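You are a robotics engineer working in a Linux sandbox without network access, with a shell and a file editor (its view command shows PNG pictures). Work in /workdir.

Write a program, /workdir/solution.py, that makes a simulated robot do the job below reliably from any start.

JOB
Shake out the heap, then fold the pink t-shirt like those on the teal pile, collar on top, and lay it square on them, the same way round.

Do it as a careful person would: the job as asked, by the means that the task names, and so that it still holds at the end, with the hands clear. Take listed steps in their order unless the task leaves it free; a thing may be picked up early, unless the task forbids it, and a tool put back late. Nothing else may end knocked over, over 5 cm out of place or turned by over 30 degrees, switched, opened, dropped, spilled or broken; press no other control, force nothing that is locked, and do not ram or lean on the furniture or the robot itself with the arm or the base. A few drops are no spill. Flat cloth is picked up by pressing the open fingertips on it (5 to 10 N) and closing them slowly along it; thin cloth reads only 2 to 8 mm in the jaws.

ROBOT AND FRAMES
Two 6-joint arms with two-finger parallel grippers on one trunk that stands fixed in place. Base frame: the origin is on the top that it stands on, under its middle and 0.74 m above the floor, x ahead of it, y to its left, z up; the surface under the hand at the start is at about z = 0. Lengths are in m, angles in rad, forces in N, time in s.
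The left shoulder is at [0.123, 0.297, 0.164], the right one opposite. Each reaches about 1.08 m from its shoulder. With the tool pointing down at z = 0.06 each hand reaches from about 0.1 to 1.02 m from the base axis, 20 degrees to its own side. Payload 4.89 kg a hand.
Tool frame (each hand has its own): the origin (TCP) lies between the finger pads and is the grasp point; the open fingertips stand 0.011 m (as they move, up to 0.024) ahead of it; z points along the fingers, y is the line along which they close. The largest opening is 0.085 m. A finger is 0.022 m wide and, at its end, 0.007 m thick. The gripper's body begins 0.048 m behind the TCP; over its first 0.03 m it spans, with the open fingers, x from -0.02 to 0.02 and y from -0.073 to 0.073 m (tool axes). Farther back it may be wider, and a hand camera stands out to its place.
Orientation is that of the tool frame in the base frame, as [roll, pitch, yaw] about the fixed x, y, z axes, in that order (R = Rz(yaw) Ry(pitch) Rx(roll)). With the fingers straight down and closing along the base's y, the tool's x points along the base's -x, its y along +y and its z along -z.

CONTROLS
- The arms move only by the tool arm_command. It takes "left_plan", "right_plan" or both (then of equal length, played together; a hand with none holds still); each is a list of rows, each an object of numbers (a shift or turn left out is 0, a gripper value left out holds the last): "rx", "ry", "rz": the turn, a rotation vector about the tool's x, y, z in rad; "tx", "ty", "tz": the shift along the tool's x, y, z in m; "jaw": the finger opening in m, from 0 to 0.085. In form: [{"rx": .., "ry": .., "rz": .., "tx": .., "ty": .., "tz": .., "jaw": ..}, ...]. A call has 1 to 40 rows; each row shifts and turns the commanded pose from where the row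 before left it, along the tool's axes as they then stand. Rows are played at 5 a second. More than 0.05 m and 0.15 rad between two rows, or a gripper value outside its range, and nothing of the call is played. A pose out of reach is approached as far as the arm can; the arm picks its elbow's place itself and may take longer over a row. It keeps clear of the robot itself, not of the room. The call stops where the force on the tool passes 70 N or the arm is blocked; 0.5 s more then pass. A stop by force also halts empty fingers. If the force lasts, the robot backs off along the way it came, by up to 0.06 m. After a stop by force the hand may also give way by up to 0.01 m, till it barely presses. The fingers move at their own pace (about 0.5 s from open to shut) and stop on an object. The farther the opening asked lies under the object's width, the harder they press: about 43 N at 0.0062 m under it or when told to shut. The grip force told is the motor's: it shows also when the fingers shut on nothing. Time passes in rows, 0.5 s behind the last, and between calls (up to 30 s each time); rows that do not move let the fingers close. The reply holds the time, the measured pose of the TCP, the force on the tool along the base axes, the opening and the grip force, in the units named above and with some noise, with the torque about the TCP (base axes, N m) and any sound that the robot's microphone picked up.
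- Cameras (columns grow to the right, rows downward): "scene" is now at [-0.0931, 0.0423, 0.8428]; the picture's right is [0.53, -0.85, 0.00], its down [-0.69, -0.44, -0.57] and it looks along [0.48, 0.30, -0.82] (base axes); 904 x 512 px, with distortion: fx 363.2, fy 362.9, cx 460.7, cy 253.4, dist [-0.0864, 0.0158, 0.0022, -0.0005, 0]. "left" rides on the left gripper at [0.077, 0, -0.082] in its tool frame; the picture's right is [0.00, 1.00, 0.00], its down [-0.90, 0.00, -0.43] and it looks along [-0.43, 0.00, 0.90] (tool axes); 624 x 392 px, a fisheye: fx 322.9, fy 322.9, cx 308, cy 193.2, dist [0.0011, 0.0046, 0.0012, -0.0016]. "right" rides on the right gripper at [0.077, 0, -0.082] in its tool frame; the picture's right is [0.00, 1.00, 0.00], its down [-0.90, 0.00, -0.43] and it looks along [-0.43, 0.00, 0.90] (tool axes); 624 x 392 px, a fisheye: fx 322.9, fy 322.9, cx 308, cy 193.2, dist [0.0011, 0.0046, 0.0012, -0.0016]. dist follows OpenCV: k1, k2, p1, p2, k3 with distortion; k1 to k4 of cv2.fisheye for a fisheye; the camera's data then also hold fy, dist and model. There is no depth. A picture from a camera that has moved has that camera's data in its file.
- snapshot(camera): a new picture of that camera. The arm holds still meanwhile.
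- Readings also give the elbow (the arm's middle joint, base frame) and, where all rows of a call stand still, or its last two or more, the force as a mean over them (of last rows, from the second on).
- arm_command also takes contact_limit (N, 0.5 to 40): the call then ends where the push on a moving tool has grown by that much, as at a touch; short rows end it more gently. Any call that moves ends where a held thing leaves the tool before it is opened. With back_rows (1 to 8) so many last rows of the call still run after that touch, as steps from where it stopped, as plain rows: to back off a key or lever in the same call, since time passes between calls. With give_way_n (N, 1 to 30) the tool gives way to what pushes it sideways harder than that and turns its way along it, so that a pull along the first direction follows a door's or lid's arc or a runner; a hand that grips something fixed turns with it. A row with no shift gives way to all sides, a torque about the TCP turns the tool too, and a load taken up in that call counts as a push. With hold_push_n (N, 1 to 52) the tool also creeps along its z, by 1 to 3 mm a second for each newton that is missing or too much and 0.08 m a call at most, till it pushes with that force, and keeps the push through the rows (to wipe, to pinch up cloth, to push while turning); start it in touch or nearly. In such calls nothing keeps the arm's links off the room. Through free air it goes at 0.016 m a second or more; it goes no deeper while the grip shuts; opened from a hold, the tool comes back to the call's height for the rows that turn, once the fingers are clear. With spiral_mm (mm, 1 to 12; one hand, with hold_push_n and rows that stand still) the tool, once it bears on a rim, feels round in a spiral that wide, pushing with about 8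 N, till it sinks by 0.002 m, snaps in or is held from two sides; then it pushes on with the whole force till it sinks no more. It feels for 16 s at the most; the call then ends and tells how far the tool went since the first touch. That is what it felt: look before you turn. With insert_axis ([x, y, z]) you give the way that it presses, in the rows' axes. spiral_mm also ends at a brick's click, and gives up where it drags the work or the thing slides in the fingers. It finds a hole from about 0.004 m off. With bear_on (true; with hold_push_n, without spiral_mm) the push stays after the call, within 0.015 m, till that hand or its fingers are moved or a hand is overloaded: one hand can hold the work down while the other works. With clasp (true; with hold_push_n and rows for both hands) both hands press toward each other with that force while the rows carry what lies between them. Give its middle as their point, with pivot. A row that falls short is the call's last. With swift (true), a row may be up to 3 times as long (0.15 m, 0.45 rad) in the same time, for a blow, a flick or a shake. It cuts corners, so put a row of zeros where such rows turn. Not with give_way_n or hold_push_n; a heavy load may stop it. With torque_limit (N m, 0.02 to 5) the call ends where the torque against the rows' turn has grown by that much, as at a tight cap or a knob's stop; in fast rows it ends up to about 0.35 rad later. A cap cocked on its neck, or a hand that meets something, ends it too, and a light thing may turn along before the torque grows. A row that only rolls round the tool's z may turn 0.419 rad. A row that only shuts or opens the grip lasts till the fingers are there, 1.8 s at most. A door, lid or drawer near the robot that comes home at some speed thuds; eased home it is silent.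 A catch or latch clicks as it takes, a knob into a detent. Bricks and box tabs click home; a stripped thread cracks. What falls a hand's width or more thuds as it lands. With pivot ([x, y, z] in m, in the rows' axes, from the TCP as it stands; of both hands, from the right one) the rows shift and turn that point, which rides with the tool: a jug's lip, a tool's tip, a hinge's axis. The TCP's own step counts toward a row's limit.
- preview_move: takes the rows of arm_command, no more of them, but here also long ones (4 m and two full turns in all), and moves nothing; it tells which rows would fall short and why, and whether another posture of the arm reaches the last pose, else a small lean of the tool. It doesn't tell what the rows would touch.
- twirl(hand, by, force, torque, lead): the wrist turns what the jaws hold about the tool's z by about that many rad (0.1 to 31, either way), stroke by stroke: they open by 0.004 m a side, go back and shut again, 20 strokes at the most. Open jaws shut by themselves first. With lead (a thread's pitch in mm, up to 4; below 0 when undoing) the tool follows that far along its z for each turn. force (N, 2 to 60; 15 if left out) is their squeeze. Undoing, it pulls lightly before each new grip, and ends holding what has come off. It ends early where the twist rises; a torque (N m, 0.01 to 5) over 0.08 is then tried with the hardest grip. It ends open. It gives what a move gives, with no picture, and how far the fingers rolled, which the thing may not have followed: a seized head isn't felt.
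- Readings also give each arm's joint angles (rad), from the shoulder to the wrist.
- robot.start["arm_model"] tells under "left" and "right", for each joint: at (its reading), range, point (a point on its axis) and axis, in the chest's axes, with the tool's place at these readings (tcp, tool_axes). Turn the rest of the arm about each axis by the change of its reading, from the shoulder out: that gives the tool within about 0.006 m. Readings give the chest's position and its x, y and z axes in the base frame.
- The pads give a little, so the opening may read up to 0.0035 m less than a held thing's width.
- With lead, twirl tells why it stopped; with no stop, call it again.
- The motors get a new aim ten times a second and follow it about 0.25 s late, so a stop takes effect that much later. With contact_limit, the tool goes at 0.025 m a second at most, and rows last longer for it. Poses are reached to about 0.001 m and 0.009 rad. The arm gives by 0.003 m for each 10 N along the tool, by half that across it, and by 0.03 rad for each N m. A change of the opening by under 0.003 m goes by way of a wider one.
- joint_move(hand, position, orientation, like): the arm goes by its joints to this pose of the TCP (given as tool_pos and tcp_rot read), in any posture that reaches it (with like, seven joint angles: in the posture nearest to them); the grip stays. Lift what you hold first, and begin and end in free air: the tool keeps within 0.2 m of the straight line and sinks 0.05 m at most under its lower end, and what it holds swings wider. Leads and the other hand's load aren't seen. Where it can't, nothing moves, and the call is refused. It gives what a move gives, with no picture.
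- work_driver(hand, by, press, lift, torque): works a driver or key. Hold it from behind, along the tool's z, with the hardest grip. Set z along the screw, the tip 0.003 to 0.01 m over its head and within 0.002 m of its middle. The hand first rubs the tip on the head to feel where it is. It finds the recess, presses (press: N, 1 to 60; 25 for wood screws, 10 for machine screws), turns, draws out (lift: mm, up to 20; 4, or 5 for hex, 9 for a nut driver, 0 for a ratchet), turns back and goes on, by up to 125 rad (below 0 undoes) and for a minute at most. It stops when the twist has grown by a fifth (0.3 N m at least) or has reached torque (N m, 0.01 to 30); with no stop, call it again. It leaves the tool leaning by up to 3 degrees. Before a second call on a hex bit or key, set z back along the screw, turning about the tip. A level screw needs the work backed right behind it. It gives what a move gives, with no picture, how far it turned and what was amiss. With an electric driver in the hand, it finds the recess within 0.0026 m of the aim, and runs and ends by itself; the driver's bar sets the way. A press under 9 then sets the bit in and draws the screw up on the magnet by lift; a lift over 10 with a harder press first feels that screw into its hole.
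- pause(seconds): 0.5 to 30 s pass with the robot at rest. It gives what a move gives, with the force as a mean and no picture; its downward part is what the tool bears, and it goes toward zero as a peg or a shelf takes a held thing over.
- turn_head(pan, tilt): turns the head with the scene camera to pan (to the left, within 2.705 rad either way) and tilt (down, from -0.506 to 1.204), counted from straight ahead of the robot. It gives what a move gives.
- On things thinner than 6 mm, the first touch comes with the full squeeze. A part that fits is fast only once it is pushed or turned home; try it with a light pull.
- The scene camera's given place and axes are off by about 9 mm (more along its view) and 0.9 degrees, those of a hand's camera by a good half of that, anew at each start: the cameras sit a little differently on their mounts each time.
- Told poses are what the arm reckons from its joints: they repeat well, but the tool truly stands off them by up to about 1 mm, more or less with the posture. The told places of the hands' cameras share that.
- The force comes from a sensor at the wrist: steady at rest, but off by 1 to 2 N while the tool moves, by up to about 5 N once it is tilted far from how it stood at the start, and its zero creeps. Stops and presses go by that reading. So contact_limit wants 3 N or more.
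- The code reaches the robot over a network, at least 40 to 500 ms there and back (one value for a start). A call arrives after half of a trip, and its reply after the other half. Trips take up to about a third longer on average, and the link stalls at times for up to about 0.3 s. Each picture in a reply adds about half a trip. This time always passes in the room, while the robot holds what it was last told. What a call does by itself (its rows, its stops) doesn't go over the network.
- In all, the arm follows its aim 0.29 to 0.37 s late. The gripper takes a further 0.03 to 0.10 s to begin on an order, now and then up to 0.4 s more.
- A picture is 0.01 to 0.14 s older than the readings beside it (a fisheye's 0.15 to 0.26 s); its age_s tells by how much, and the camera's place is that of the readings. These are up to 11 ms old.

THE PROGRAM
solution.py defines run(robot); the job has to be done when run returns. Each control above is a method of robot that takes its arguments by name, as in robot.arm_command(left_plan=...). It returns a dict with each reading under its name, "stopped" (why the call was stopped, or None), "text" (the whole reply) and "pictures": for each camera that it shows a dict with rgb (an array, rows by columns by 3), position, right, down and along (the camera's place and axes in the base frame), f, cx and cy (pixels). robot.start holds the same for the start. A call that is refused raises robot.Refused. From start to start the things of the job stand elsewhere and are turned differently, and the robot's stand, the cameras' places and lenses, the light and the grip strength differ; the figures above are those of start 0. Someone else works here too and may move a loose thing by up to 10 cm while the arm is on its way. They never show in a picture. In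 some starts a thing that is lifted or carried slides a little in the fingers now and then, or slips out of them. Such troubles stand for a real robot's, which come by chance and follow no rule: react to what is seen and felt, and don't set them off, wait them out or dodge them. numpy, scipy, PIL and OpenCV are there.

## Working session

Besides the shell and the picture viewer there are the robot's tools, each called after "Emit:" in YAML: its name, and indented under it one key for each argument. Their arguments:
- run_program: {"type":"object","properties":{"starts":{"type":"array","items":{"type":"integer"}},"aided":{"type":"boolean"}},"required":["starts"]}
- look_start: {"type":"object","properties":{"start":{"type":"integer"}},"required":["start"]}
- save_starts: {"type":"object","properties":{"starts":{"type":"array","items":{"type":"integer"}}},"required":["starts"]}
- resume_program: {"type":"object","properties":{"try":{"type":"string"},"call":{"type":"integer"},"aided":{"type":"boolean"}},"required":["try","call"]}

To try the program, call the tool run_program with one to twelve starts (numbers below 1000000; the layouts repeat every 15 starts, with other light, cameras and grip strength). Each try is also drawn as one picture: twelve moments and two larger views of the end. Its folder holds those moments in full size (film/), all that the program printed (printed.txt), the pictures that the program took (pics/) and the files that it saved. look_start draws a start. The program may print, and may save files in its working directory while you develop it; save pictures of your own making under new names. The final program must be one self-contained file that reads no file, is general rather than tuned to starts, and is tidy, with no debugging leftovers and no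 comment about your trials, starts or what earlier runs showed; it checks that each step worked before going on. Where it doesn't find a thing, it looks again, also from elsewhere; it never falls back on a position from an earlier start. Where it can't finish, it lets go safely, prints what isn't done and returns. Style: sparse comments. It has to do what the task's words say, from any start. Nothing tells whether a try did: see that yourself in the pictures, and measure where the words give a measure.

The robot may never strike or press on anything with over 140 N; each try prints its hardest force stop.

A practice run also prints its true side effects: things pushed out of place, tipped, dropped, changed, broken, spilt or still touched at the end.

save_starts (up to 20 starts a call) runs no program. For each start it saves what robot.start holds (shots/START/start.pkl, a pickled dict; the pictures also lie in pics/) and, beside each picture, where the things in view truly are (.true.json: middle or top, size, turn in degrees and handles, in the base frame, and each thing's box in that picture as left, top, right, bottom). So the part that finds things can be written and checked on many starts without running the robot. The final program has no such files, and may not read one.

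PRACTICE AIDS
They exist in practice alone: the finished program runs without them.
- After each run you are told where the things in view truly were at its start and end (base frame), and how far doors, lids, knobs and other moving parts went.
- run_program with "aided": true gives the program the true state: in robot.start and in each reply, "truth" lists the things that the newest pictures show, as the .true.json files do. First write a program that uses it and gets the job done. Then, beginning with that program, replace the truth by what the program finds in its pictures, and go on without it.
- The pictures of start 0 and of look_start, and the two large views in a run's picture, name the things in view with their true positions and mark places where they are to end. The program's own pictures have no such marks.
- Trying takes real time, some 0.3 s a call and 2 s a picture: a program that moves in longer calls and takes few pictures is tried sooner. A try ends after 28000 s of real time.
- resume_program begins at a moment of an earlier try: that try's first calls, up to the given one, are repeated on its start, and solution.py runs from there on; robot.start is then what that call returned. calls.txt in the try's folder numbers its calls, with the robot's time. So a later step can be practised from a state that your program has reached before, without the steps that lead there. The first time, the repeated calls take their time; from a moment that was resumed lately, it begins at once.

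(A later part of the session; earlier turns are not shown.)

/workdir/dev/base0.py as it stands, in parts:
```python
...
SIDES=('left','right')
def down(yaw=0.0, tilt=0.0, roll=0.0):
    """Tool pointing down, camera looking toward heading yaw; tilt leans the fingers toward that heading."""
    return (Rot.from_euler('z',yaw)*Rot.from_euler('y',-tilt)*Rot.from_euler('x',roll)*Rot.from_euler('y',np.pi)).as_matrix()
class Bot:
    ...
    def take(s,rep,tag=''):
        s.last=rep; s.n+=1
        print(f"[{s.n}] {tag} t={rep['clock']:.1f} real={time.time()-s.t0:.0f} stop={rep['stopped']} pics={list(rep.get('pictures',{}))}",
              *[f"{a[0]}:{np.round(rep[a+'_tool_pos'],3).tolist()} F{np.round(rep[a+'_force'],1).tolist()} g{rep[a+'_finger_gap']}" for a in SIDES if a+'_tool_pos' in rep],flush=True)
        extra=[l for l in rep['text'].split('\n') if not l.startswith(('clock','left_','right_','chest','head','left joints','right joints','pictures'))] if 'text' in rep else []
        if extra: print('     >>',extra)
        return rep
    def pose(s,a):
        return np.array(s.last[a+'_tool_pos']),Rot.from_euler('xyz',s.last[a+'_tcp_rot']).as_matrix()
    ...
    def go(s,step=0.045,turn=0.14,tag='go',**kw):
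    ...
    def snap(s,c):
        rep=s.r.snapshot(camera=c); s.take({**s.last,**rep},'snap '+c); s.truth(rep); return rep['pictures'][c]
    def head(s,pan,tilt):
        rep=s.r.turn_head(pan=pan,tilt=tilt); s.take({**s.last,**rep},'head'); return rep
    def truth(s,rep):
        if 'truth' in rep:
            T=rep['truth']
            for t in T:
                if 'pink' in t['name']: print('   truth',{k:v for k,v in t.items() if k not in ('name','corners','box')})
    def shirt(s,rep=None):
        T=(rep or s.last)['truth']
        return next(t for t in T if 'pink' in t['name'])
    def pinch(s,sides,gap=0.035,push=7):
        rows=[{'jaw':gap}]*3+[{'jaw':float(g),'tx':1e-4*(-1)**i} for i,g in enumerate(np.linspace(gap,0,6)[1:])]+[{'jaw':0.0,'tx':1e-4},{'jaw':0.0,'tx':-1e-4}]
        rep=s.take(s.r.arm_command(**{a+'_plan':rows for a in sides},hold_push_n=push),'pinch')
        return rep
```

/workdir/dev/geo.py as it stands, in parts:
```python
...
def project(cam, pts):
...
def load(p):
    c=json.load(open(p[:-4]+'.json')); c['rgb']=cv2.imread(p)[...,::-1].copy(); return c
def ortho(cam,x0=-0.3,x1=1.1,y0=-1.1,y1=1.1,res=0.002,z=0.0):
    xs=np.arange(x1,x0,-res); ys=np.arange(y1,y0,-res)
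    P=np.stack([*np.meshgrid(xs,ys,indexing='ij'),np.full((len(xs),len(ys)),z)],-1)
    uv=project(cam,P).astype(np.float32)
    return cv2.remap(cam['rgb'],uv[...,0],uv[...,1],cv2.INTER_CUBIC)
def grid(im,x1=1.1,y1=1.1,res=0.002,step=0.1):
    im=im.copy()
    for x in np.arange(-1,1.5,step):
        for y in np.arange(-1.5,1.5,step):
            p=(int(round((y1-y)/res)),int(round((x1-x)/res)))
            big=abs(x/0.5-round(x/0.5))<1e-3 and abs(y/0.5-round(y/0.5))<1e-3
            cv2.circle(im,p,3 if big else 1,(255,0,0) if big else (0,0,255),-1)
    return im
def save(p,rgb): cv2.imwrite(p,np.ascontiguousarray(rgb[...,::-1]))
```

Emit:
resume_program:
  try: "004_start6"
  call: 21
  aided: true

```text
start 6: the program ran to its end; ended at 85 s after 15 calls; force stops 0; side effects: none; picture: runs/005_start6/film.png
truly, at the start (base frame, m): pink t-shirt middle [0.398, 0.4, 0.032], its own corners (two of the hem, then the upper outer ends) [[0.322, 0.358, 0.002], [0.389, 0.401, 0.002], [0.476, 0.323, 0.001], [0.319, 0.451, 0.001]], the middle of its top edge [0.491, 0.404, 0.002], 20% lying open; stick pin leaflet middle [0.574, 0.815, 0.353], turned -90.0 degrees
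truly, at the end (base frame, m): pink t-shirt middle [0.414, 0.15, 0.006], its own corners (two of the hem, then the upper outer ends) [[0.606, 0.302, 0.015], [0.591, 0.0, 0.01], [0.328, 0.008, 0.001], [0.283, 0.36, 0.007]], the middle of its top edge [0.223, 0.14, 0.003], 84% lying open
real=60 stop=None pics=[] l:[0.45, 0.283, 0.55] F[0.3, 0.2, 0.3] g0.0036 r:[0.451, 0.017, 0.551] F[0.2, 0.5, -0.8] g0.0032
[7] shake t=70.6 real=67 stop=None pics=[] l:[0.45, 0.282, 0.65] F[-0.3, 0.1, -0.5] g0.0036 r:[0.45, 0.016, 0.59] F[0.2, 0.6, -0.3] g0.0032
     >> ['right hand out of reach, approached as far as the arm can: row 1 (row 1: joint 3 at its end (1 is at the shoulder); short by 0.06 m and 0.0 rad)']
[8] snap scene t=70.6 real=70 stop=None pics=['scene'] l:[0.45, 0.282, 0.65] F[-0.3, 0.1, -0.5] g0.0036 r:[0.45, 0.016, 0.59] F[0.2, 0.6, -0.3] g0.0032
     >> ['taken']
   truth {'centre': [0.455, 0.178, 0.403], 'top_z': 0.64, 'own_corners': [[0.449, 0.305, 0.631], [0.449, -0.001, 0.566], [0.497, 0.036, 0.243], [0.471, 0.361, 0.296]], 'lies_open': 0.13, 'neck': [0.429, 0.208, 0.214]}
[9] go t=76.7 real=91 stop=None pics=[] l:[0.6, 0.282, 0.036] F[0.1, 0.2, 0.4] g0.0036 r:[0.599, 0.018, 0.035] F[-0.2, 0.7, 0.5] g0.0032
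[10] go t=78.3 real=97 stop=None pics=[] l:[0.601, 0.282, 0.036] F[0.3, 0.4, 0.1] g0.0405 r:[0.599, 0.019, 0.034] F[0.1, 0.3, -0.3] g0.0405
[11] go t=81.6 real=100 stop=None pics=[] l:[0.419, 0.3, 0.4] F[0.1, 0.4, 0.3] g0.0851 r:[0.419, -0.102, 0.4] F[0.5, 0.5, -0.2] g0.0851
[12] head t=83.2 real=101 stop=None pics=[] l:[0.42, 0.3, 0.4] F[0.3, 0.5, 0.0] g0.0851 r:[0.42, -0.102, 0.399] F[0.1, 0.5, -0.5] g0.0851
[13] snap scene t=83.2 real=103 stop=None pics=['scene'] l:[0.42, 0.3, 0.4] F[0.3, 0.5, 0.0] g0.0851 r:[0.42, -0.102, 0.399] F[0.1, 0.5, -0.5] g0.0851
     >> ['taken']
   truth {'centre': [0.414, 0.15, 0.006], 'top_z': 0.028, 'own_corners': [[0.606, 0.302, 0.015], [0.591, 0.0, 0.01], [0.328, 0.008, 0.001], [0.283, 0.36, 0.007]], 'lies_open': 0.84, 'neck': [0.223, 0.14, 0.003]}
[14] snap left t=83.2 real=105 stop=None pics=['left'] l:[0.42, 0.3, 0.4] F[0.3, 0.5, 0.0] g0.0851 r:[0.42, -0.102, 0.399] F[0.1, 0.5, -0.5] g0.0851
     >> ['taken']
   truth {'centre': [0.414, 0.15, 0.006], 'top_z': 0.028, 'own_corners': [[0.606, 0.302, 0.015], [0.591, 0.0, 0.01], [0.328, 0.008, 0.001], [0.283, 0.36, 0.007]], 'lies_open': 0.84, 'neck': [0.223, 0.14, 0.003]}
[15] snap right t=83.2 real=107 stop=None pics=['right'] l:[0.42, 0.3, 0.4] F[0.3, 0.5, 0.0] g0.0851 r:[0.42, -0.102, 0.399] F[0.1, 0.5, -0.5] g0.0851
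     >> ['taken']
   truth {'centre': [0.414, 0.15, 0.006], 'top_z': 0.028, 'own_corners': [[0.606, 0.302, 0.015], [0.591, 0.0, 0.01], [0.328, 0.008, 0.001], [0.283, 0.36, 0.007]], 'lies_open': 0.84, 'neck': [0.223, 0.14, 0.003]}
```

```bash
cd /workdir/dev; grep -v truth ../runs/005_start6/printed.txt | cut -c1-300 | head -14; python3 -c "
from geo import *
import glob
d='../runs/005_start6/pics/'
f=sorted(glob.glob(d+'*.png'));print(f)
O=lambda p:grid(ortho(load(p),x0=0.1,x1=0.75,y0=-0.2,y1=0.5,res=0.001,z=0.005),x1=.75,y1=.5,res=.001)
top=np.hstack([O(f[-3]),O(f[-2]),O(f[-1])])
bot=np.hstack([cv2.resize(load(p)['rgb'],(1050,595)) for p in f[-5:-3]])
save('/tmp/a.png',np.vstack([top,bot]))
"
```

```text
[1] go t=55.6 real=5 stop=None pics=[] l:[0.402, 0.443, 0.029] F[0.6, 0.0, 0.4] g0.0348 r:[0.399, 0.179, 0.026] F[0.1, 0.6, 0.8] g0.0352
[2] pinch t=59.8 real=22 stop=None pics=[] l:[0.403, 0.443, 0.026] F[1.1, -0.8, 8.0] g0.0036 r:[0.401, 0.179, 0.026] F[0.6, -1.3, 7.9] g0.0032
[3] go t=64.5 real=41 stop=None pics=[] l:[0.451, 0.26, 0.547] F[0.0, 0.0, -0.1] g0.0036 r:[0.452, 0.001, 0.546] F[0.3, -0.1, -0.6] g0.0032
[4] head t=66.0 real=48 stop=None pics=[] l:[0.451, 0.26, 0.547] F[0.0, 0.1, -0.1] g0.0036 r:[0.452, 0.001, 0.546] F[0.2, 0.4, -0.4] g0.0032
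[5] snap scene t=66.0 real=51 stop=None pics=['scene'] l:[0.451, 0.26, 0.547] F[0.0, 0.1, -0.1] g0.0036 r:[0.452, 0.001, 0.546] F[0.2, 0.4, -0.4] g0.0032
     >> ['taken']
[6] go t=68.8 real=60 stop=None pics=[] l:[0.45, 0.283, 0.55] F[0.3, 0.2, 0.3] g0.0036 r:[0.451, 0.017, 0.551] F[0.2, 0.5, -0.8] g0.0032
[7] shake t=70.6 real=67 stop=None pics=[] l:[0.45, 0.282, 0.65] F[-0.3, 0.1, -0.5] g0.0036 r:[0.45, 0.016, 0.59] F[0.2, 0.6, -0.3] g0.0032
     >> ['right hand out of reach, approached as far as the arm can: row 1 (row 1: joint 3 at its end (1 is at the shoulder); short by 0.06 m and 0.0 rad)']
[8] snap scene t=70.6 real=70 stop=None pics=['scene'] l:[0.45, 0.282, 0.65] F[-0.3, 0.1, -0.5] g0.0036 r:[0.45, 0.016, 0.59] F[0.2, 0.6, -0.3] g0.0032
     >> ['taken']
[9] go t=76.7 real=91 stop=None pics=[] l:[0.6, 0.282, 0.036] F[0.1, 0.2, 0.4] g0.0036 r:[0.599, 0.018, 0.035] F[-0.2, 0.7, 0.5] g0.0032
[10] go t=78.3 real=97 stop=None pics=[] l:[0.601, 0.282, 0.036] F[0.3, 0.4, 0.1] g0.0405 r:[0.599, 0.019, 0.034] F[0.1, 0.3, -0.3] g0.0405
[11] go t=81.6 real=100 stop=None pics=[] l:[0.419, 0.3, 0.4] F[0.1, 0.4, 0.3] g0.0851 r:[0.419, -0.102, 0.4] F[0.5, 0.5, -0.2] g0.0851
['../runs/005_start6/pics/029_left.png', '../runs/005_start6/pics/036_scene.png', '../runs/005_start6/pics/039_scene.png', '../runs/005_start6/pics/046_scene.png', '../runs/005_start6/pics/047_left.png', '../runs/005_start6/pics/048_right.png']
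```

View /tmp/a.png

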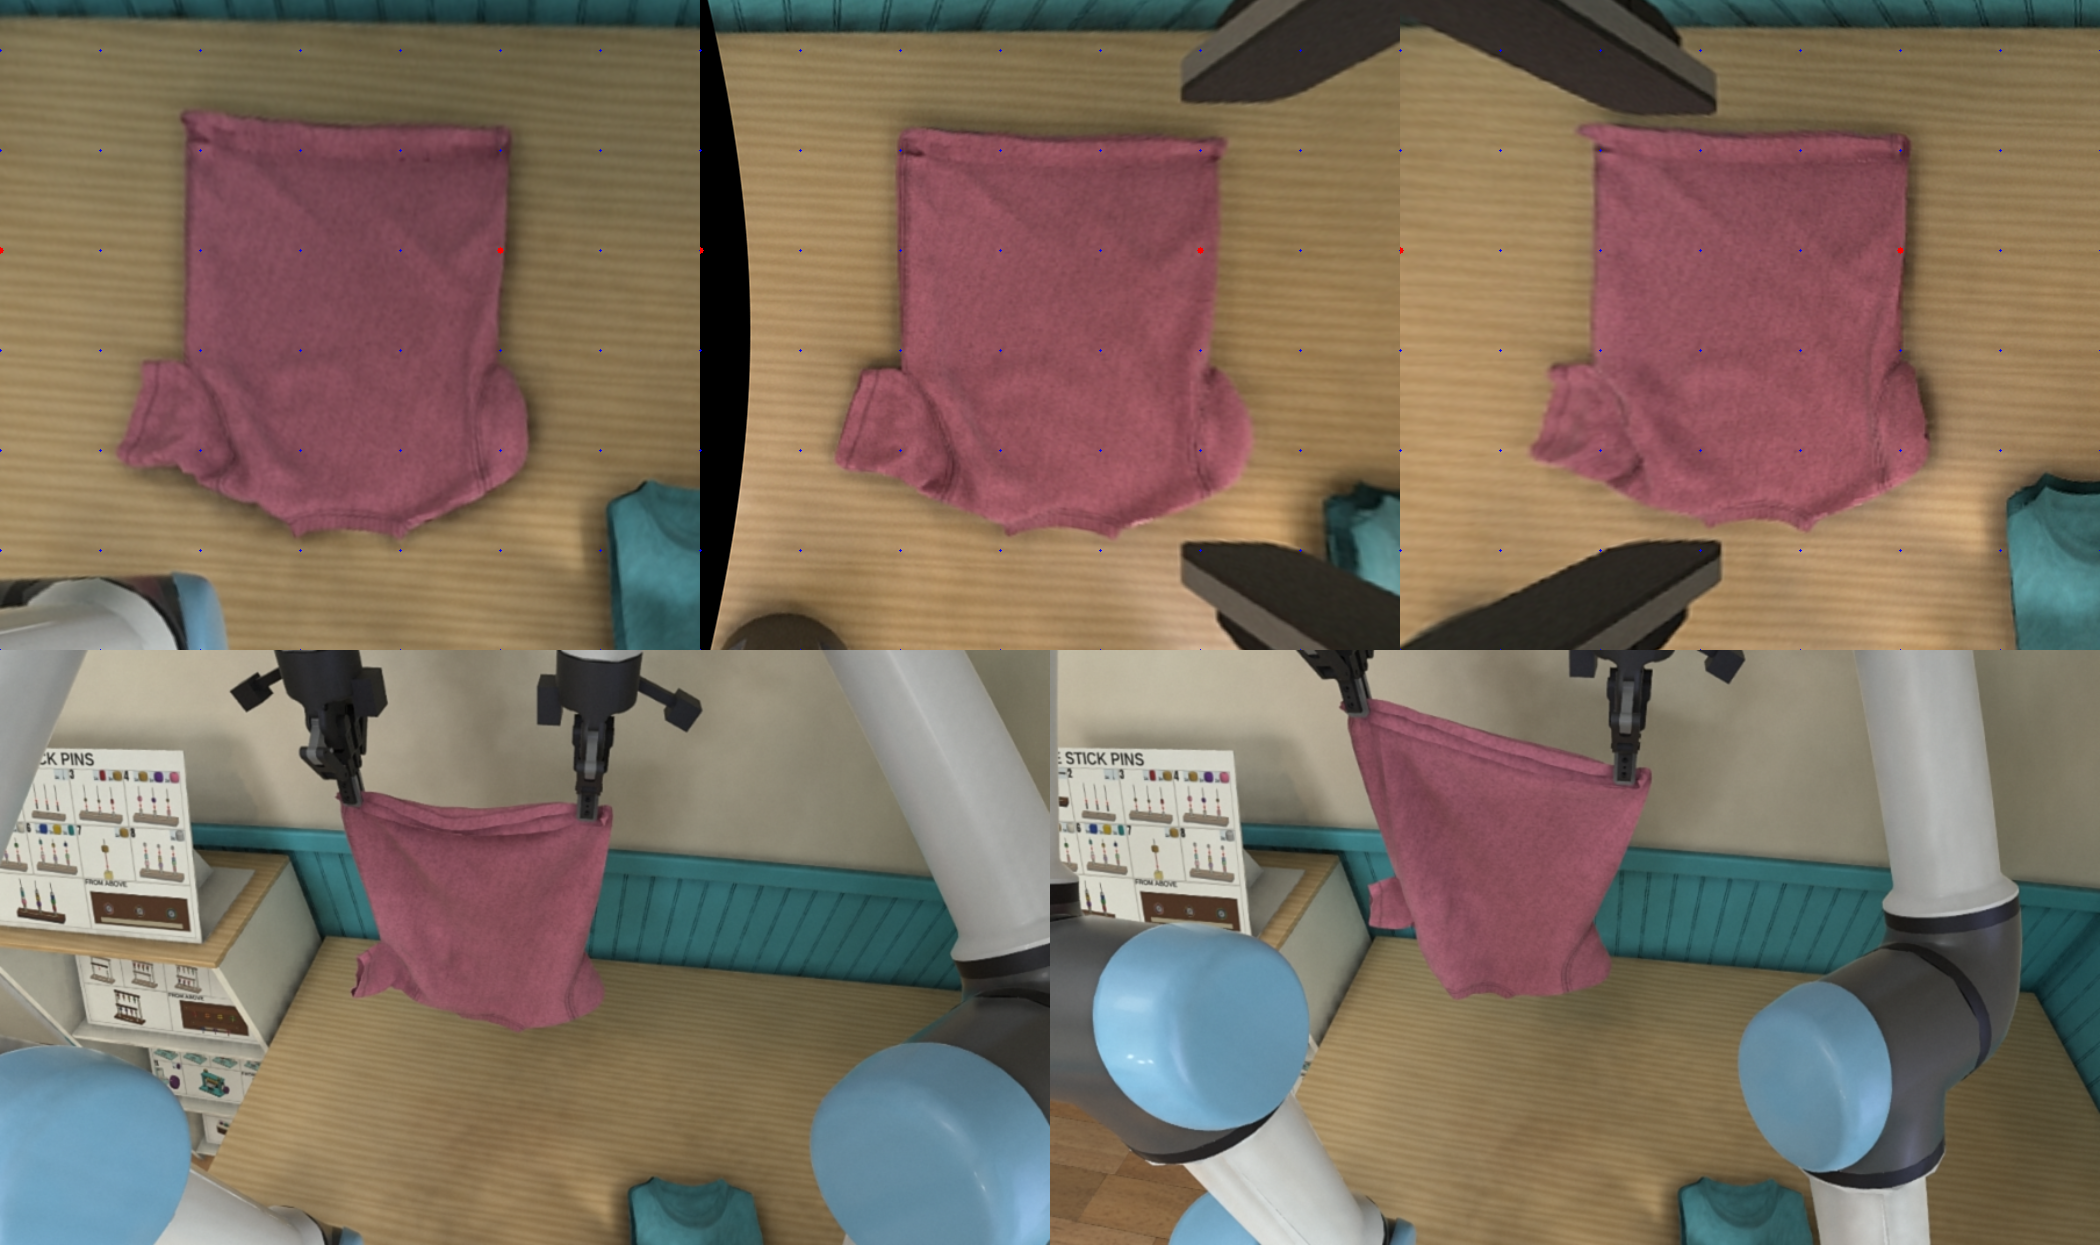

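```bash
cd /workdir/dev && cat > kin.py <<'EOF'
import numpy as np
from scipy.spatial.transform import Rotation as Rot
UP=np.array([0,0,1.0])
def unit(v):
    v=np.asarray(v,float); return v/(np.linalg.norm(v,axis=-1,keepdims=True)+1e-12)
def dot(a,b): return np.sum(a*b,axis=-1)
class Arm:
    def __init__(s,model,chest):
        pt=np.array(model['point'])+chest; tcp=np.array(model['tcp'])+chest
        s.base=pt[0]; s.m=np.sign(s.base[1]); n=np.array(model['axis'][1])
        s.sh=abs((pt[1]-pt[0])@n); s.off=abs((pt[5]-pt[0])@n)
        s.l1=np.linalg.norm(pt[3]-pt[1]); s.l2=np.linalg.norm(np.cross(pt[4]-pt[3],n))
        a=np.array(model['axis'][5]); s.l3=abs((pt[6]-pt[5])@a); s.l4=np.linalg.norm(np.cross(tcp-pt[5],a))
        s.range=np.array(model['range'])[[0,1,3,4,5,6]]
    def solve(s,p,R):
        z,x=R[...,2],R[...,0]
        W=p-s.l4*z; d=W-s.base; r=np.hypot(d[...,0],d[...,1])
        phi=np.arctan2(d[...,1],d[...,0])+s.m*np.arcsin(np.minimum(s.off/r,1))
        h=np.stack([np.cos(phi),np.sin(phi),0*phi],-1); n=np.cross(UP,h)
        a=unit(np.cross(z,n)); P=W-s.l3*a
        u,v=dot(P-s.base,h),P[...,2]-s.base[2]; D=np.hypot(u,v)
        q2=np.arccos(np.clip((D*D-s.l1**2-s.l2**2)/(2*s.l1*s.l2),-1,1))
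        q1=np.arctan2(u,v)-np.arctan2(s.l2*np.sin(q2),s.l1+s.l2*np.cos(q2))
        q=np.stack([-s.m*phi,q1,q2,q1+q2+np.arctan2(a[...,2],dot(a,h)),np.arccos(np.clip(-s.m*dot(z,n),-1,1)),
                    s.m*np.arctan2(dot(np.cross(a,x),z),-dot(a,x))],-1)
        return q,D
EOF
cat > t.py <<'EOF'
from kin import *
import pickle
s=pickle.load(open('../shots/0/start.pkl','rb'))
for a in ('left','right'):
    A=Arm(s['arm_model'][a],np.array(s['chest position'])); print(A.base,A.sh,A.off,A.l1,A.l2,A.l3,A.l4)
    p=np.array(s[a+'_tool_pos']);R=Rot.from_euler('xyz',s[a+'_tcp_rot']).as_matrix()
    print(A.solve(p,R),s[a+'_joint angles'])
    m=s['arm_model'][a]
    q=np.array(m['at'])+[0.3,0.2,0,-0.3,0.5,0.4,1.0]
    p=np.array(m['tcp']);R=np.array(m['tool_axes']).T
    for i in range(6,-1,-1):
        Q=Rot.from_rotvec(np.array(m['axis'][i])*(q[i]-m['at'][i])).as_matrix(); c=np.array(m['point'][i]); p=c+Q@(p-c);R=Q@R
    print(A.solve(p+s['chest position'],R),q)
EOF
python3 t.py
```

```text
[0.0602 0.4199 0.1638] 0.13801465999999998 0.13399534999999999 0.4447337855391695 0.3920661347171004 0.09997970000000003 0.24201496643729864
(array([-0.47474165, -0.26245653,  2.06162853,  1.79890078,  1.57026937,
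       -0.47533438]), np.float64(0.43258128421783204)) [-0.475, -0.286, 0.0, 2.028, 1.742, 1.571, -0.473]
(array([-0.17401124, -0.07736843,  1.77088584,  2.2937552 ,  1.97045961,
        0.52665569]), np.float64(0.5312169249761636)) [-0.17403 -0.08536  0.       1.72772  2.24271  1.97045  0.52667]
[ 0.0602 -0.4201  0.1638] 0.13799866 0.13400514 0.4447944806312236 0.3919588713479637 0.10000413 0.24196977418211418
(array([0.69153187, 0.33427055, 1.27210624, 1.60675492, 1.57033998,
       0.6919393 ]), np.float64(0.6738546699834765)) [0.691, 0.349, 0.0, 1.203, 1.553, 1.571, 0.691]
(array([0.99157614, 0.51752441, 0.99720322, 2.11546761, 1.97083454,
       1.69077557]), np.float64(0.735314616148373)) [0.99167 0.54994 0.      0.90288 2.05352 1.97097 1.6908 ]
```

```bash
cd /workdir/dev && cat > kin.py <<'EOF'
import numpy as np
from scipy.spatial.transform import Rotation as Rot
UP=np.array([0,0,1.0])
def unit(v):
    v=np.asarray(v,float); return v/(np.linalg.norm(v,axis=-1,keepdims=True)+1e-12)
def dot(a,b): return np.sum(a*b,axis=-1)
class Arm:
    def __init__(s,model,chest):
        pt=np.array(model['point'])+chest; tcp=np.array(model['tcp'])+chest
        s.base=pt[0]; s.m=np.sign(s.base[1]); n=np.array(model['axis'][1])
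        s.sh=abs((pt[1]-pt[0])@n); s.off=abs((pt[5]-pt[0])@n)
        s.l1=np.linalg.norm(np.cross(pt[3]-pt[1],n)); s.l2=np.linalg.norm(np.cross(pt[4]-pt[3],n))
        a=np.array(model['axis'][5]); s.l3=abs((pt[6]-pt[5])@a); s.l4=np.linalg.norm(np.cross(tcp-pt[5],a))
        s.range=np.array(model['range'])[[0,1,3,4,5,6]]
    def solve(s,p,R):
        z,y,x=R[...,2],R[...,1],R[...,0]
        W=p-s.l4*z; d=W-s.base; r=np.hypot(d[...,0],d[...,1])
        phi=np.arctan2(d[...,1],d[...,0])+s.m*np.arcsin(np.minimum(s.off/r,1))
        h=np.stack([np.cos(phi),np.sin(phi),0*phi],-1); n=np.cross(UP,h)
        a=unit(np.cross(z,n)); P=W-s.l3*a
        u,v=dot(P-s.base,h),P[...,2]-s.base[2]; D=np.hypot(u,v)
        q2=np.arccos(np.clip((D*D-s.l1**2-s.l2**2)/(2*s.l1*s.l2),-1,1))
        q1=np.arctan2(u,v)-np.arctan2(s.l2*np.sin(q2),s.l1+s.l2*np.cos(q2))
        q=np.stack([-s.m*phi,q1,q2,q1+q2+np.arctan2(a[...,2],dot(a,h)),np.arccos(np.clip(-s.m*dot(z,n),-1,1)),
                    s.m*np.arctan2(dot(np.cross(a,x),z),-dot(a,x))],-1)
        i=-s.m*n; B=s.base+0*h
        E=B+s.l1*(h*np.sin(q1)[...,None]+UP*np.cos(q1)[...,None]); F=P-s.off*i
        def line(a,b,k,r): return [(a+(b-a)*t,r) for t in np.linspace(0,1,k)]
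        balls=(line(B-0.12*UP,B+0.02*UP,3,0.065)+line(B+0.07*i,B+0.15*i,2,0.066)+line(B+s.sh*i,E+s.sh*i,6,0.052)[1:-1]
           +line(E+0.15*i,E+0.01*i,3,0.066)+line(E,F,7,0.045)[1:-1]+line(F-0.02*i,P,3,0.046)+line(P-0.02*a,W,2,0.046)
           +line(W-0.02*z,p-0.09*z,4,0.046)+[(p-0.05*z+0.035*y,0.028),(p-0.05*z-0.035*y,0.028),(p,0.02),(p+0.08*x-0.088*z,0.024)])
        return q,D,np.stack([b[0] for b in balls],-2),np.array([b[1] for b in balls])
EOF
cat > t.py <<'EOF'
from kin import *
from geo import *
ims=[]
for k in (7,1):
  s=pickle.load(open(f'../shots/{k}/start.pkl','rb'))
  cam=s['pictures']['scene']; im=cv2.resize(cam['rgb'],None,fx=2,fy=2)
  for a in ('left','right'):
    A=Arm(s['arm_model'][a],np.array(s['chest position']))
    p=np.array(s[a+'_tool_pos']);R=Rot.from_euler('xyz',s[a+'_tcp_rot']).as_matrix()
    q,D,c,r=A.solve(p,R); print(q,s[a+'_joint angles'],len(r))
    for cc,rr in zip(c,r):
        d=unit(cc-cam['position']); e1=unit(np.cross(d,UP)); e2=np.cross(d,e1); t=np.linspace(0,6.3,30)[:,None]
        uv=project(cam,cc+rr*(e1*np.cos(t)+e2*np.sin(t)))
        if uv.min()>-5000: cv2.polylines(im,[(uv*2).astype(np.int32)],True,(255,255,0),1)
  ims.append(im)
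save('/tmp/a.png',cv2.resize(np.vstack(ims),None,fx=.7,fy=.7,interpolation=cv2.INTER_AREA))
EOF
python3 t.py
```

```text
[0.67606557 0.33948994 1.15959001 1.49882391 1.57111316 0.67965827] [0.675, 0.339, 0.0, 1.161, 1.499, 1.571, 0.679] 30
[-0.59303382 -0.30888204  1.88903686  1.57982183  1.57030606 -0.59662655] [-0.593, -0.309, 0.0, 1.89, 1.581, 1.571, -0.595] 30
[-0.56798765 -0.05833561  1.57481683  1.51680023  1.5712958  -0.56839508] [-0.569, -0.058, 0.0, 1.574, 1.517, 1.571, -0.569] 30
[0.63501442 0.2929857  1.42592064 1.7185546  1.57127331 0.63542185] [0.635, 0.293, 0.0, 1.426, 1.719, 1.571, 0.635] 30
```

View /tmp/a.png

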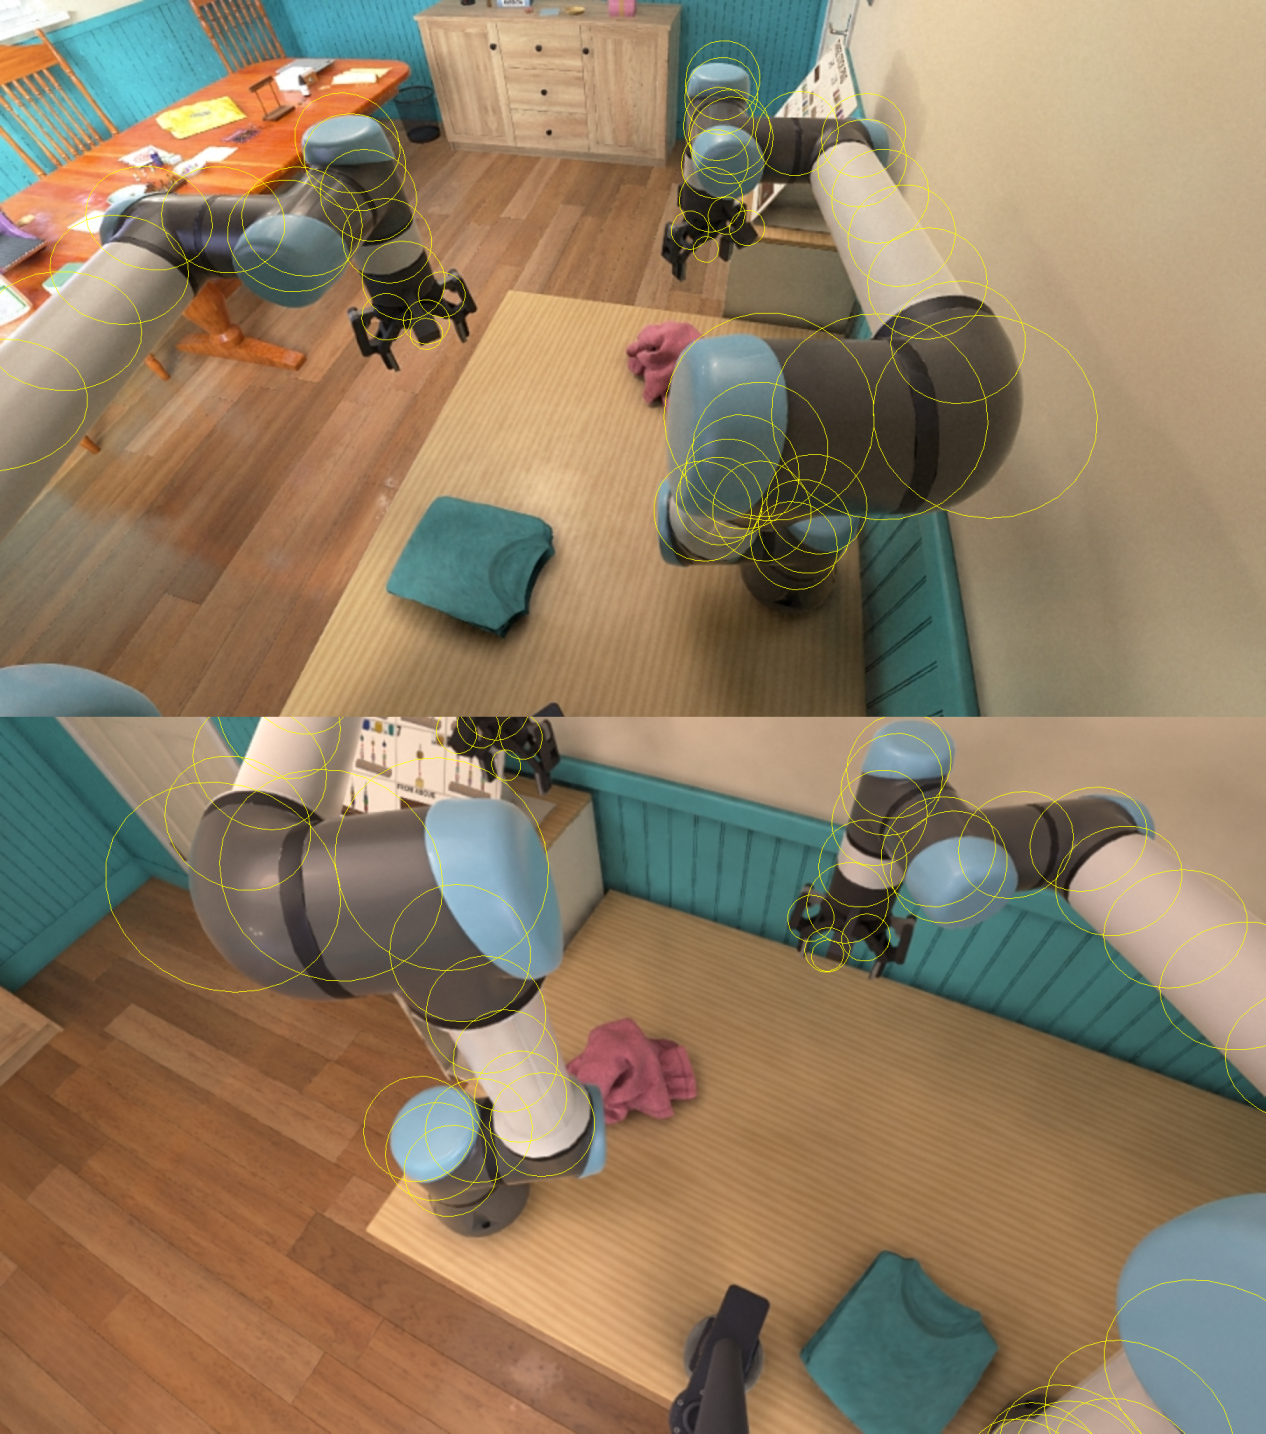

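```bash
cd /workdir/dev && python3 - <<'EOF'
s=open('kin.py').read()
s=s.replace("line(B+0.07*i,B+0.15*i,2,0.066)","line(B+0.07*i,B+0.155*i,2,0.068)").replace("line(E+0.15*i,E+0.01*i,3,0.066)","line(E+0.155*i,E+0.08*i,2,0.066)+[(E+0.015*i,0.056)]").replace("line(P-0.02*a,W,2,0.046)","line(P-0.03*a,W,2,0.046)")
open('kin.py','w').write(s)
s=open('base0.py').read()
s=s.replace("flush=True)\n","flush=True,file=LOG)\n").replace("print('     >>',extra)","print('     >>',extra,file=LOG,flush=True)").replace("'box')})","'box')},file=LOG,flush=True)").replace("'pictures'))]","'pictures','taken'))]")
s=s.replace("SIDES=(","LOG=open('log.txt','w')\nSIDES=(")
open('base0.py','w').write(s)
EOF
cat > e4.py <<'EOF'
def tip(g,R): return np.array(g,float)-0.02*R[:,2]
def fold_side(b,sgn,t0,t1):
    b.snap('scene'); t=b.shirt(); oc=np.array(t['own_corners'])[:,:2]; neck=np.array(t['neck'][:2])
    if not hasattr(b,'frame'):
        o=(oc[0]+oc[1])/2; a=unit(neck-o); l=np.array([a[1],-a[0]]); b.frame=o,a,l
    o,a,l=b.frame
    sl=max(oc[2:],key=lambda p:sgn*(p-o)@l); sb=max(sgn*(sl-o)@l,0.175)-0.02; sa=0.315
    yaw=np.arctan2(l[1],l[0])
    ways={}
    for hand,(ga,gb) in dict(left=(sa,sb),right=(0.025,0.135)).items():
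        r=gb-0.085; w=[]
        for f in np.linspace(0,1,7):
            R=down(yaw,t0+(t1-t0)*f); th=np.pi*f
            g=o+a*ga+sgn*l*(0.085+r*np.cos(th)+0.008*f)
            w.append((tip([*g,0.011*abs(np.sin(t0))+0.005+0.85*r*np.sin(th)+0.012*f],R),R))
        ways[hand]=w
    b.go(**{h:[(w[0][0]+[0,0,0.1],w[0][1],0.03),(w[0][0],)] for h,w in ways.items()})
    b.pinch(SIDES,gap=0.03)
    b.go(**{h:w[1:] for h,w in ways.items()},step=0.02)
    b.snap('scene')
    b.go(**{h:[(w[-1][0]+[0,0,0.001],None,0.025),(w[-1][0]+[0,0,0.002],),(w[-1][0],),(w[-1][0]-0.06*w[-1][1][:,2],)] for h,w in ways.items()},step=0.03)
    look(b)
def look(b):
    b.go(left=([0.42,0.30,0.40],down(-np.pi/2),0.085),right=([0.42,-0.28,0.40],down(np.pi/2),0.085))
    b.snap('scene'); b.snap('left'); b.snap('right')
def run(robot):
    b=Bot(robot)
    pl=[0.59,0.283];pr=[0.578,0.02]
    b.go(left=[([*pl,0.2],down(0),0.03),([*pl,0.03],)],right=[([*pr,0.2],down(0),0.03),([*pr,0.03],)])
    b.pinch(SIDES,gap=0.03)
    def both(pts,w=0.265,**k):
        L=[];R=[]
        for x,y,z,yaw in pts:
            e=np.array([-np.sin(yaw),np.cos(yaw),0])*w/2
            L.append((np.array([x,y,z])+e,down(yaw)));R.append((np.array([x,y,z])-e,down(yaw)))
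        return b.go(left=L,right=R,**k)
    both([(0.5,0.12,0.25,0),(0.40,0.0,0.52,0)])
    b.head(0,0.85); b.snap('scene')
    both([(0.46,0,0.52,0)]*2+[(0.34,0,0.52,0)]*2+[(0.46,0,0.52,0)]*2+[(0.34,0,0.52,0)]*2+[(0.46,0,0.52,0)]*2+[(0.40,0,0.52,0)]*4,step=0.14,swift=True,tag='shake')
    b.snap('scene')
    h=-np.pi/2
    both([(0.42,0.05,0.50,h/3),(0.43,0.1,0.48,2*h/3),(0.44,0.19,0.46,h)])
    b.snap('scene')
    both([(0.44,0.15,0.38,h),(0.44,-0.04,0.18,h),(0.44,-0.2,0.035,h)])
    p={a:b.pose(a)[0] for a in SIDES}
    b.go(**{a:[(p[a]+[0,0,0.001],None,0.03),(p[a],),(p[a]+[0,0,0.001],),(p[a]+[0,0,0.1],)] for a in SIDES})
    b.go(left=([0.5,0.15,0.3],down(-1)),right=([0.42,-0.28,0.3],down(0)))
    b.head(0,1.05)
    look(b)
    fold_side(b,1,0.0,0.5)
    fold_side(b,-1,0.45,-0.8)
EOF
cat base0.py kin.py e4.py > ../solution.py; tail -3 ../runs/005_start6/calls.txt
```

```text
34 83.6 s snapshot
35 84.2 s snapshot
36 84.8 s snapshot
```

Emit:
resume_program:
  try: "005_start6"
  call: 36
  aided: true

```text
start 6: the program ran to its end; ended at 184 s after 37 calls; force stops 0; side effects: none; picture: runs/006_start6/film.png
truly, at the start (base frame, m): pink t-shirt middle [0.398, 0.4, 0.032], its own corners (two of the hem, then the upper outer ends) [[0.322, 0.358, 0.002], [0.389, 0.401, 0.002], [0.476, 0.323, 0.001], [0.319, 0.451, 0.001]], the middle of its top edge [0.491, 0.404, 0.002], 20% lying open; stick pin leaflet middle [0.574, 0.815, 0.353], turned -90.0 degrees
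truly, at the end (base frame, m): pink t-shirt middle [0.402, -0.027, 0.008], its own corners (two of the hem, then the upper outer ends) [[0.497, -0.22, 0.039], [0.299, -0.209, 0.014], [0.304, 0.084, 0.001], [0.469, 0.09, 0.029]], the middle of its top edge [0.416, 0.167, 0.004], 63% lying open
```

```bash
cd /workdir/dev; grep -v truth ../runs/006_start6/log.txt | grep -v snap| cut -c1-250; cat > sheet.py <<'EOF'
import sys,glob
from geo import *
def sheet(ims,cols,out='/tmp/a.png'):
    h=max(i.shape[0] for i in ims);w=max(i.shape[1] for i in ims)
    ims=[np.pad(i,((0,h-i.shape[0]),(0,w-i.shape[1]),(0,0))) for i in ims]
    ims+= [ims[0]*0]*(-len(ims)%cols)
    save(out,np.vstack([np.hstack(ims[r:r+cols]) for r in range(0,len(ims),cols)]))
def lab(im,t):
    im=np.ascontiguousarray(im); cv2.putText(im,str(t),(5,22),0,0.7,(255,255,0),2); return im
EOF
python3 -c "
from sheet import *
f=sorted(glob.glob('../runs/006_start6/pics/*.png'));print([x.split('/')[-1] for x in f])
O=lambda p:lab(grid(ortho(load(p),x0=0.15,x1=0.72,y0=-0.3,y1=0.3,res=0.001,z=0.005),x1=.72,y1=.3,res=.001),p[-13:])
C=lambda p:lab(load(p)['rgb'][:,150:750],p[-13:])
sc=[p for p in f if 'scene' in p]; le=[p for p in f if 'left' in p]
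sheet([C(p) for p in sc[:3]]+[O(le[-3]),C(sc[5]),O(le[-2]),C(sc[8]),O(le[-1]),O(sc[-1])],3)
"
```

```text
[1] go t=89.3 real=4 stop=None pics=[] l:[0.591, 0.285, 0.03] F[0.2, 0.3, 0.1] g0.03 r:[0.58, 0.019, 0.031] F[0.0, 0.3, 0.3] g0.03
[2] pinch t=102.3 real=65 stop=None pics=[] l:[0.591, 0.284, 0.027] F[-0.6, -1.1, 7.1] g0.0029 r:[0.58, 0.019, 0.028] F[1.2, 0.8, 6.2] g0.0044
[3] go t=106.0 real=79 stop=None pics=[] l:[0.399, 0.131, 0.516] F[0.2, -0.9, -0.4] g0.0025 r:[0.402, -0.134, 0.517] F[0.2, 1.6, -0.7] g0.0021
[4] head t=107.5 real=83 stop=None pics=[] l:[0.399, 0.131, 0.517] F[0.2, -0.4, -0.2] g0.0025 r:[0.402, -0.134, 0.517] F[0.1, 1.7, -0.6] g0.0021
[6] shake t=112.1 real=101 stop=None pics=[] l:[0.4, 0.133, 0.52] F[0.4, -0.7, -0.5] g0.0029 r:[0.4, -0.132, 0.52] F[0.2, 1.5, -0.8] g0.0025
[8] go t=116.2 real=120 stop=None pics=[] l:[0.573, 0.191, 0.461] F[-1.2, 0.4, 0.0] g0.0029 r:[0.307, 0.189, 0.458] F[1.4, 0.3, -0.7] g0.0021
[10] go t=120.8 real=141 stop=None pics=[] l:[0.57, -0.201, 0.035] F[-0.7, 1.1, 0.0] g0.0029 r:[0.308, -0.199, 0.036] F[1.1, 0.9, 0.3] g0.0021
[11] go t=123.1 real=147 stop=None pics=[] l:[0.57, -0.201, 0.135] F[0.0, 0.0, -0.5] g0.0296 r:[0.308, -0.2, 0.135] F[0.2, 0.5, -0.5] g0.03
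[12] go t=126.8 real=150 stop=None pics=[] l:[0.499, 0.15, 0.301] F[0.1, 0.6, -0.1] g0.0296 r:[0.421, -0.279, 0.301] F[0.0, 0.5, -0.7] g0.03
[13] head t=128.3 real=151 stop=None pics=[] l:[0.499, 0.15, 0.301] F[0.1, 0.0, -0.1] g0.0296 r:[0.421, -0.279, 0.301] F[0.0, 0.4, -0.6] g0.03
[14] go t=131.8 real=152 stop=None pics=[] l:[0.419, 0.3, 0.4] F[0.4, 0.0, -0.7] g0.0851 r:[0.42, -0.28, 0.4] F[0.3, 0.4, -0.8] g0.0847
[19] go t=138.4 real=163 stop=None pics=[] l:[0.598, 0.112, 0.026] F[-0.6, 0.1, 4.5] g0.0304 r:[0.577, -0.181, 0.026] F[-0.2, 0.2, 3.0] g0.03
[20] pinch t=151.6 real=224 stop=None pics=[] l:[0.598, 0.111, 0.027] F[1.1, -1.6, 7.2] g0.0051 r:[0.577, -0.18, 0.027] F[1.1, 0.8, 7.0] g0.0021
[21] go t=156.2 real=244 stop=None pics=[] l:[0.414, 0.102, 0.034] F[3.2, -1.9, 6.7] g0.0029 r:[0.475, -0.187, 0.032] F[0.0, 4.0, 0.4] g0.0021
[23] go t=158.8 real=257 stop=None pics=[] l:[0.386, 0.1, 0.085] F[1.0, 0.6, 0.8] g0.0249 r:[0.446, -0.188, 0.087] F[0.6, 2.3, -1.0] g0.0253
[24] go t=162.5 real=260 stop=None pics=[] l:[0.421, 0.3, 0.399] F[-0.1, 0.5, -0.5] g0.0851 r:[0.421, -0.279, 0.401] F[0.5, 0.5, -0.4] g0.0851
[29] go t=169.1 real=268 stop=None pics=[] l:[0.258, 0.092, 0.061] F[1.1, 0.5, 1.5] g0.0304 r:[0.299, -0.197, 0.07] F[0.0, 2.1, -0.6] g0.03
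     >> ["right hand out of reach, approached as far as the arm can: row 15 (row 15: the arm would meet the robot's body; short by 0.008 m and 0.0 rad)"]
[30] pinch t=172.4 real=275 stop=None pics=[] l:[0.264, 0.092, 0.05] F[1.3, 0.7, 1.0] g0.0 r:[0.305, -0.197, 0.055] F[0.0, 1.9, -0.6] g0.0
[31] go t=175.8 real=282 stop=None pics=[] l:[0.414, 0.102, 0.036] F[0.4, -0.1, -1.0] g0.0 r:[0.414, -0.19, 0.035] F[1.3, -3.6, 0.9] g0.0
[33] go t=178.7 real=293 stop=None pics=[] l:[0.456, 0.104, 0.078] F[0.0, 0.4, -1.3] g0.0249 r:[0.457, -0.188, 0.078] F[0.9, -3.1, 0.5] g0.0249
[34] go t=182.4 real=295 stop=None pics=[] l:[0.42, 0.298, 0.401] F[0.7, 0.2, -0.2] g0.0851 r:[0.421, -0.279, 0.4] F[-0.2, 0.4, -0.8] g0.0851
['051_right.png', '058_scene.png', '060_scene.png', '062_scene.png', '070_scene.png', '071_left.png', '072_right.png', '073_scene.png', '078_scene.png', '081_scene.png', '082_left.png', '083_right.png', '084_scene.png', '089_scene.png', '092_scene.png', '093_left.png', '094_right.png']
```

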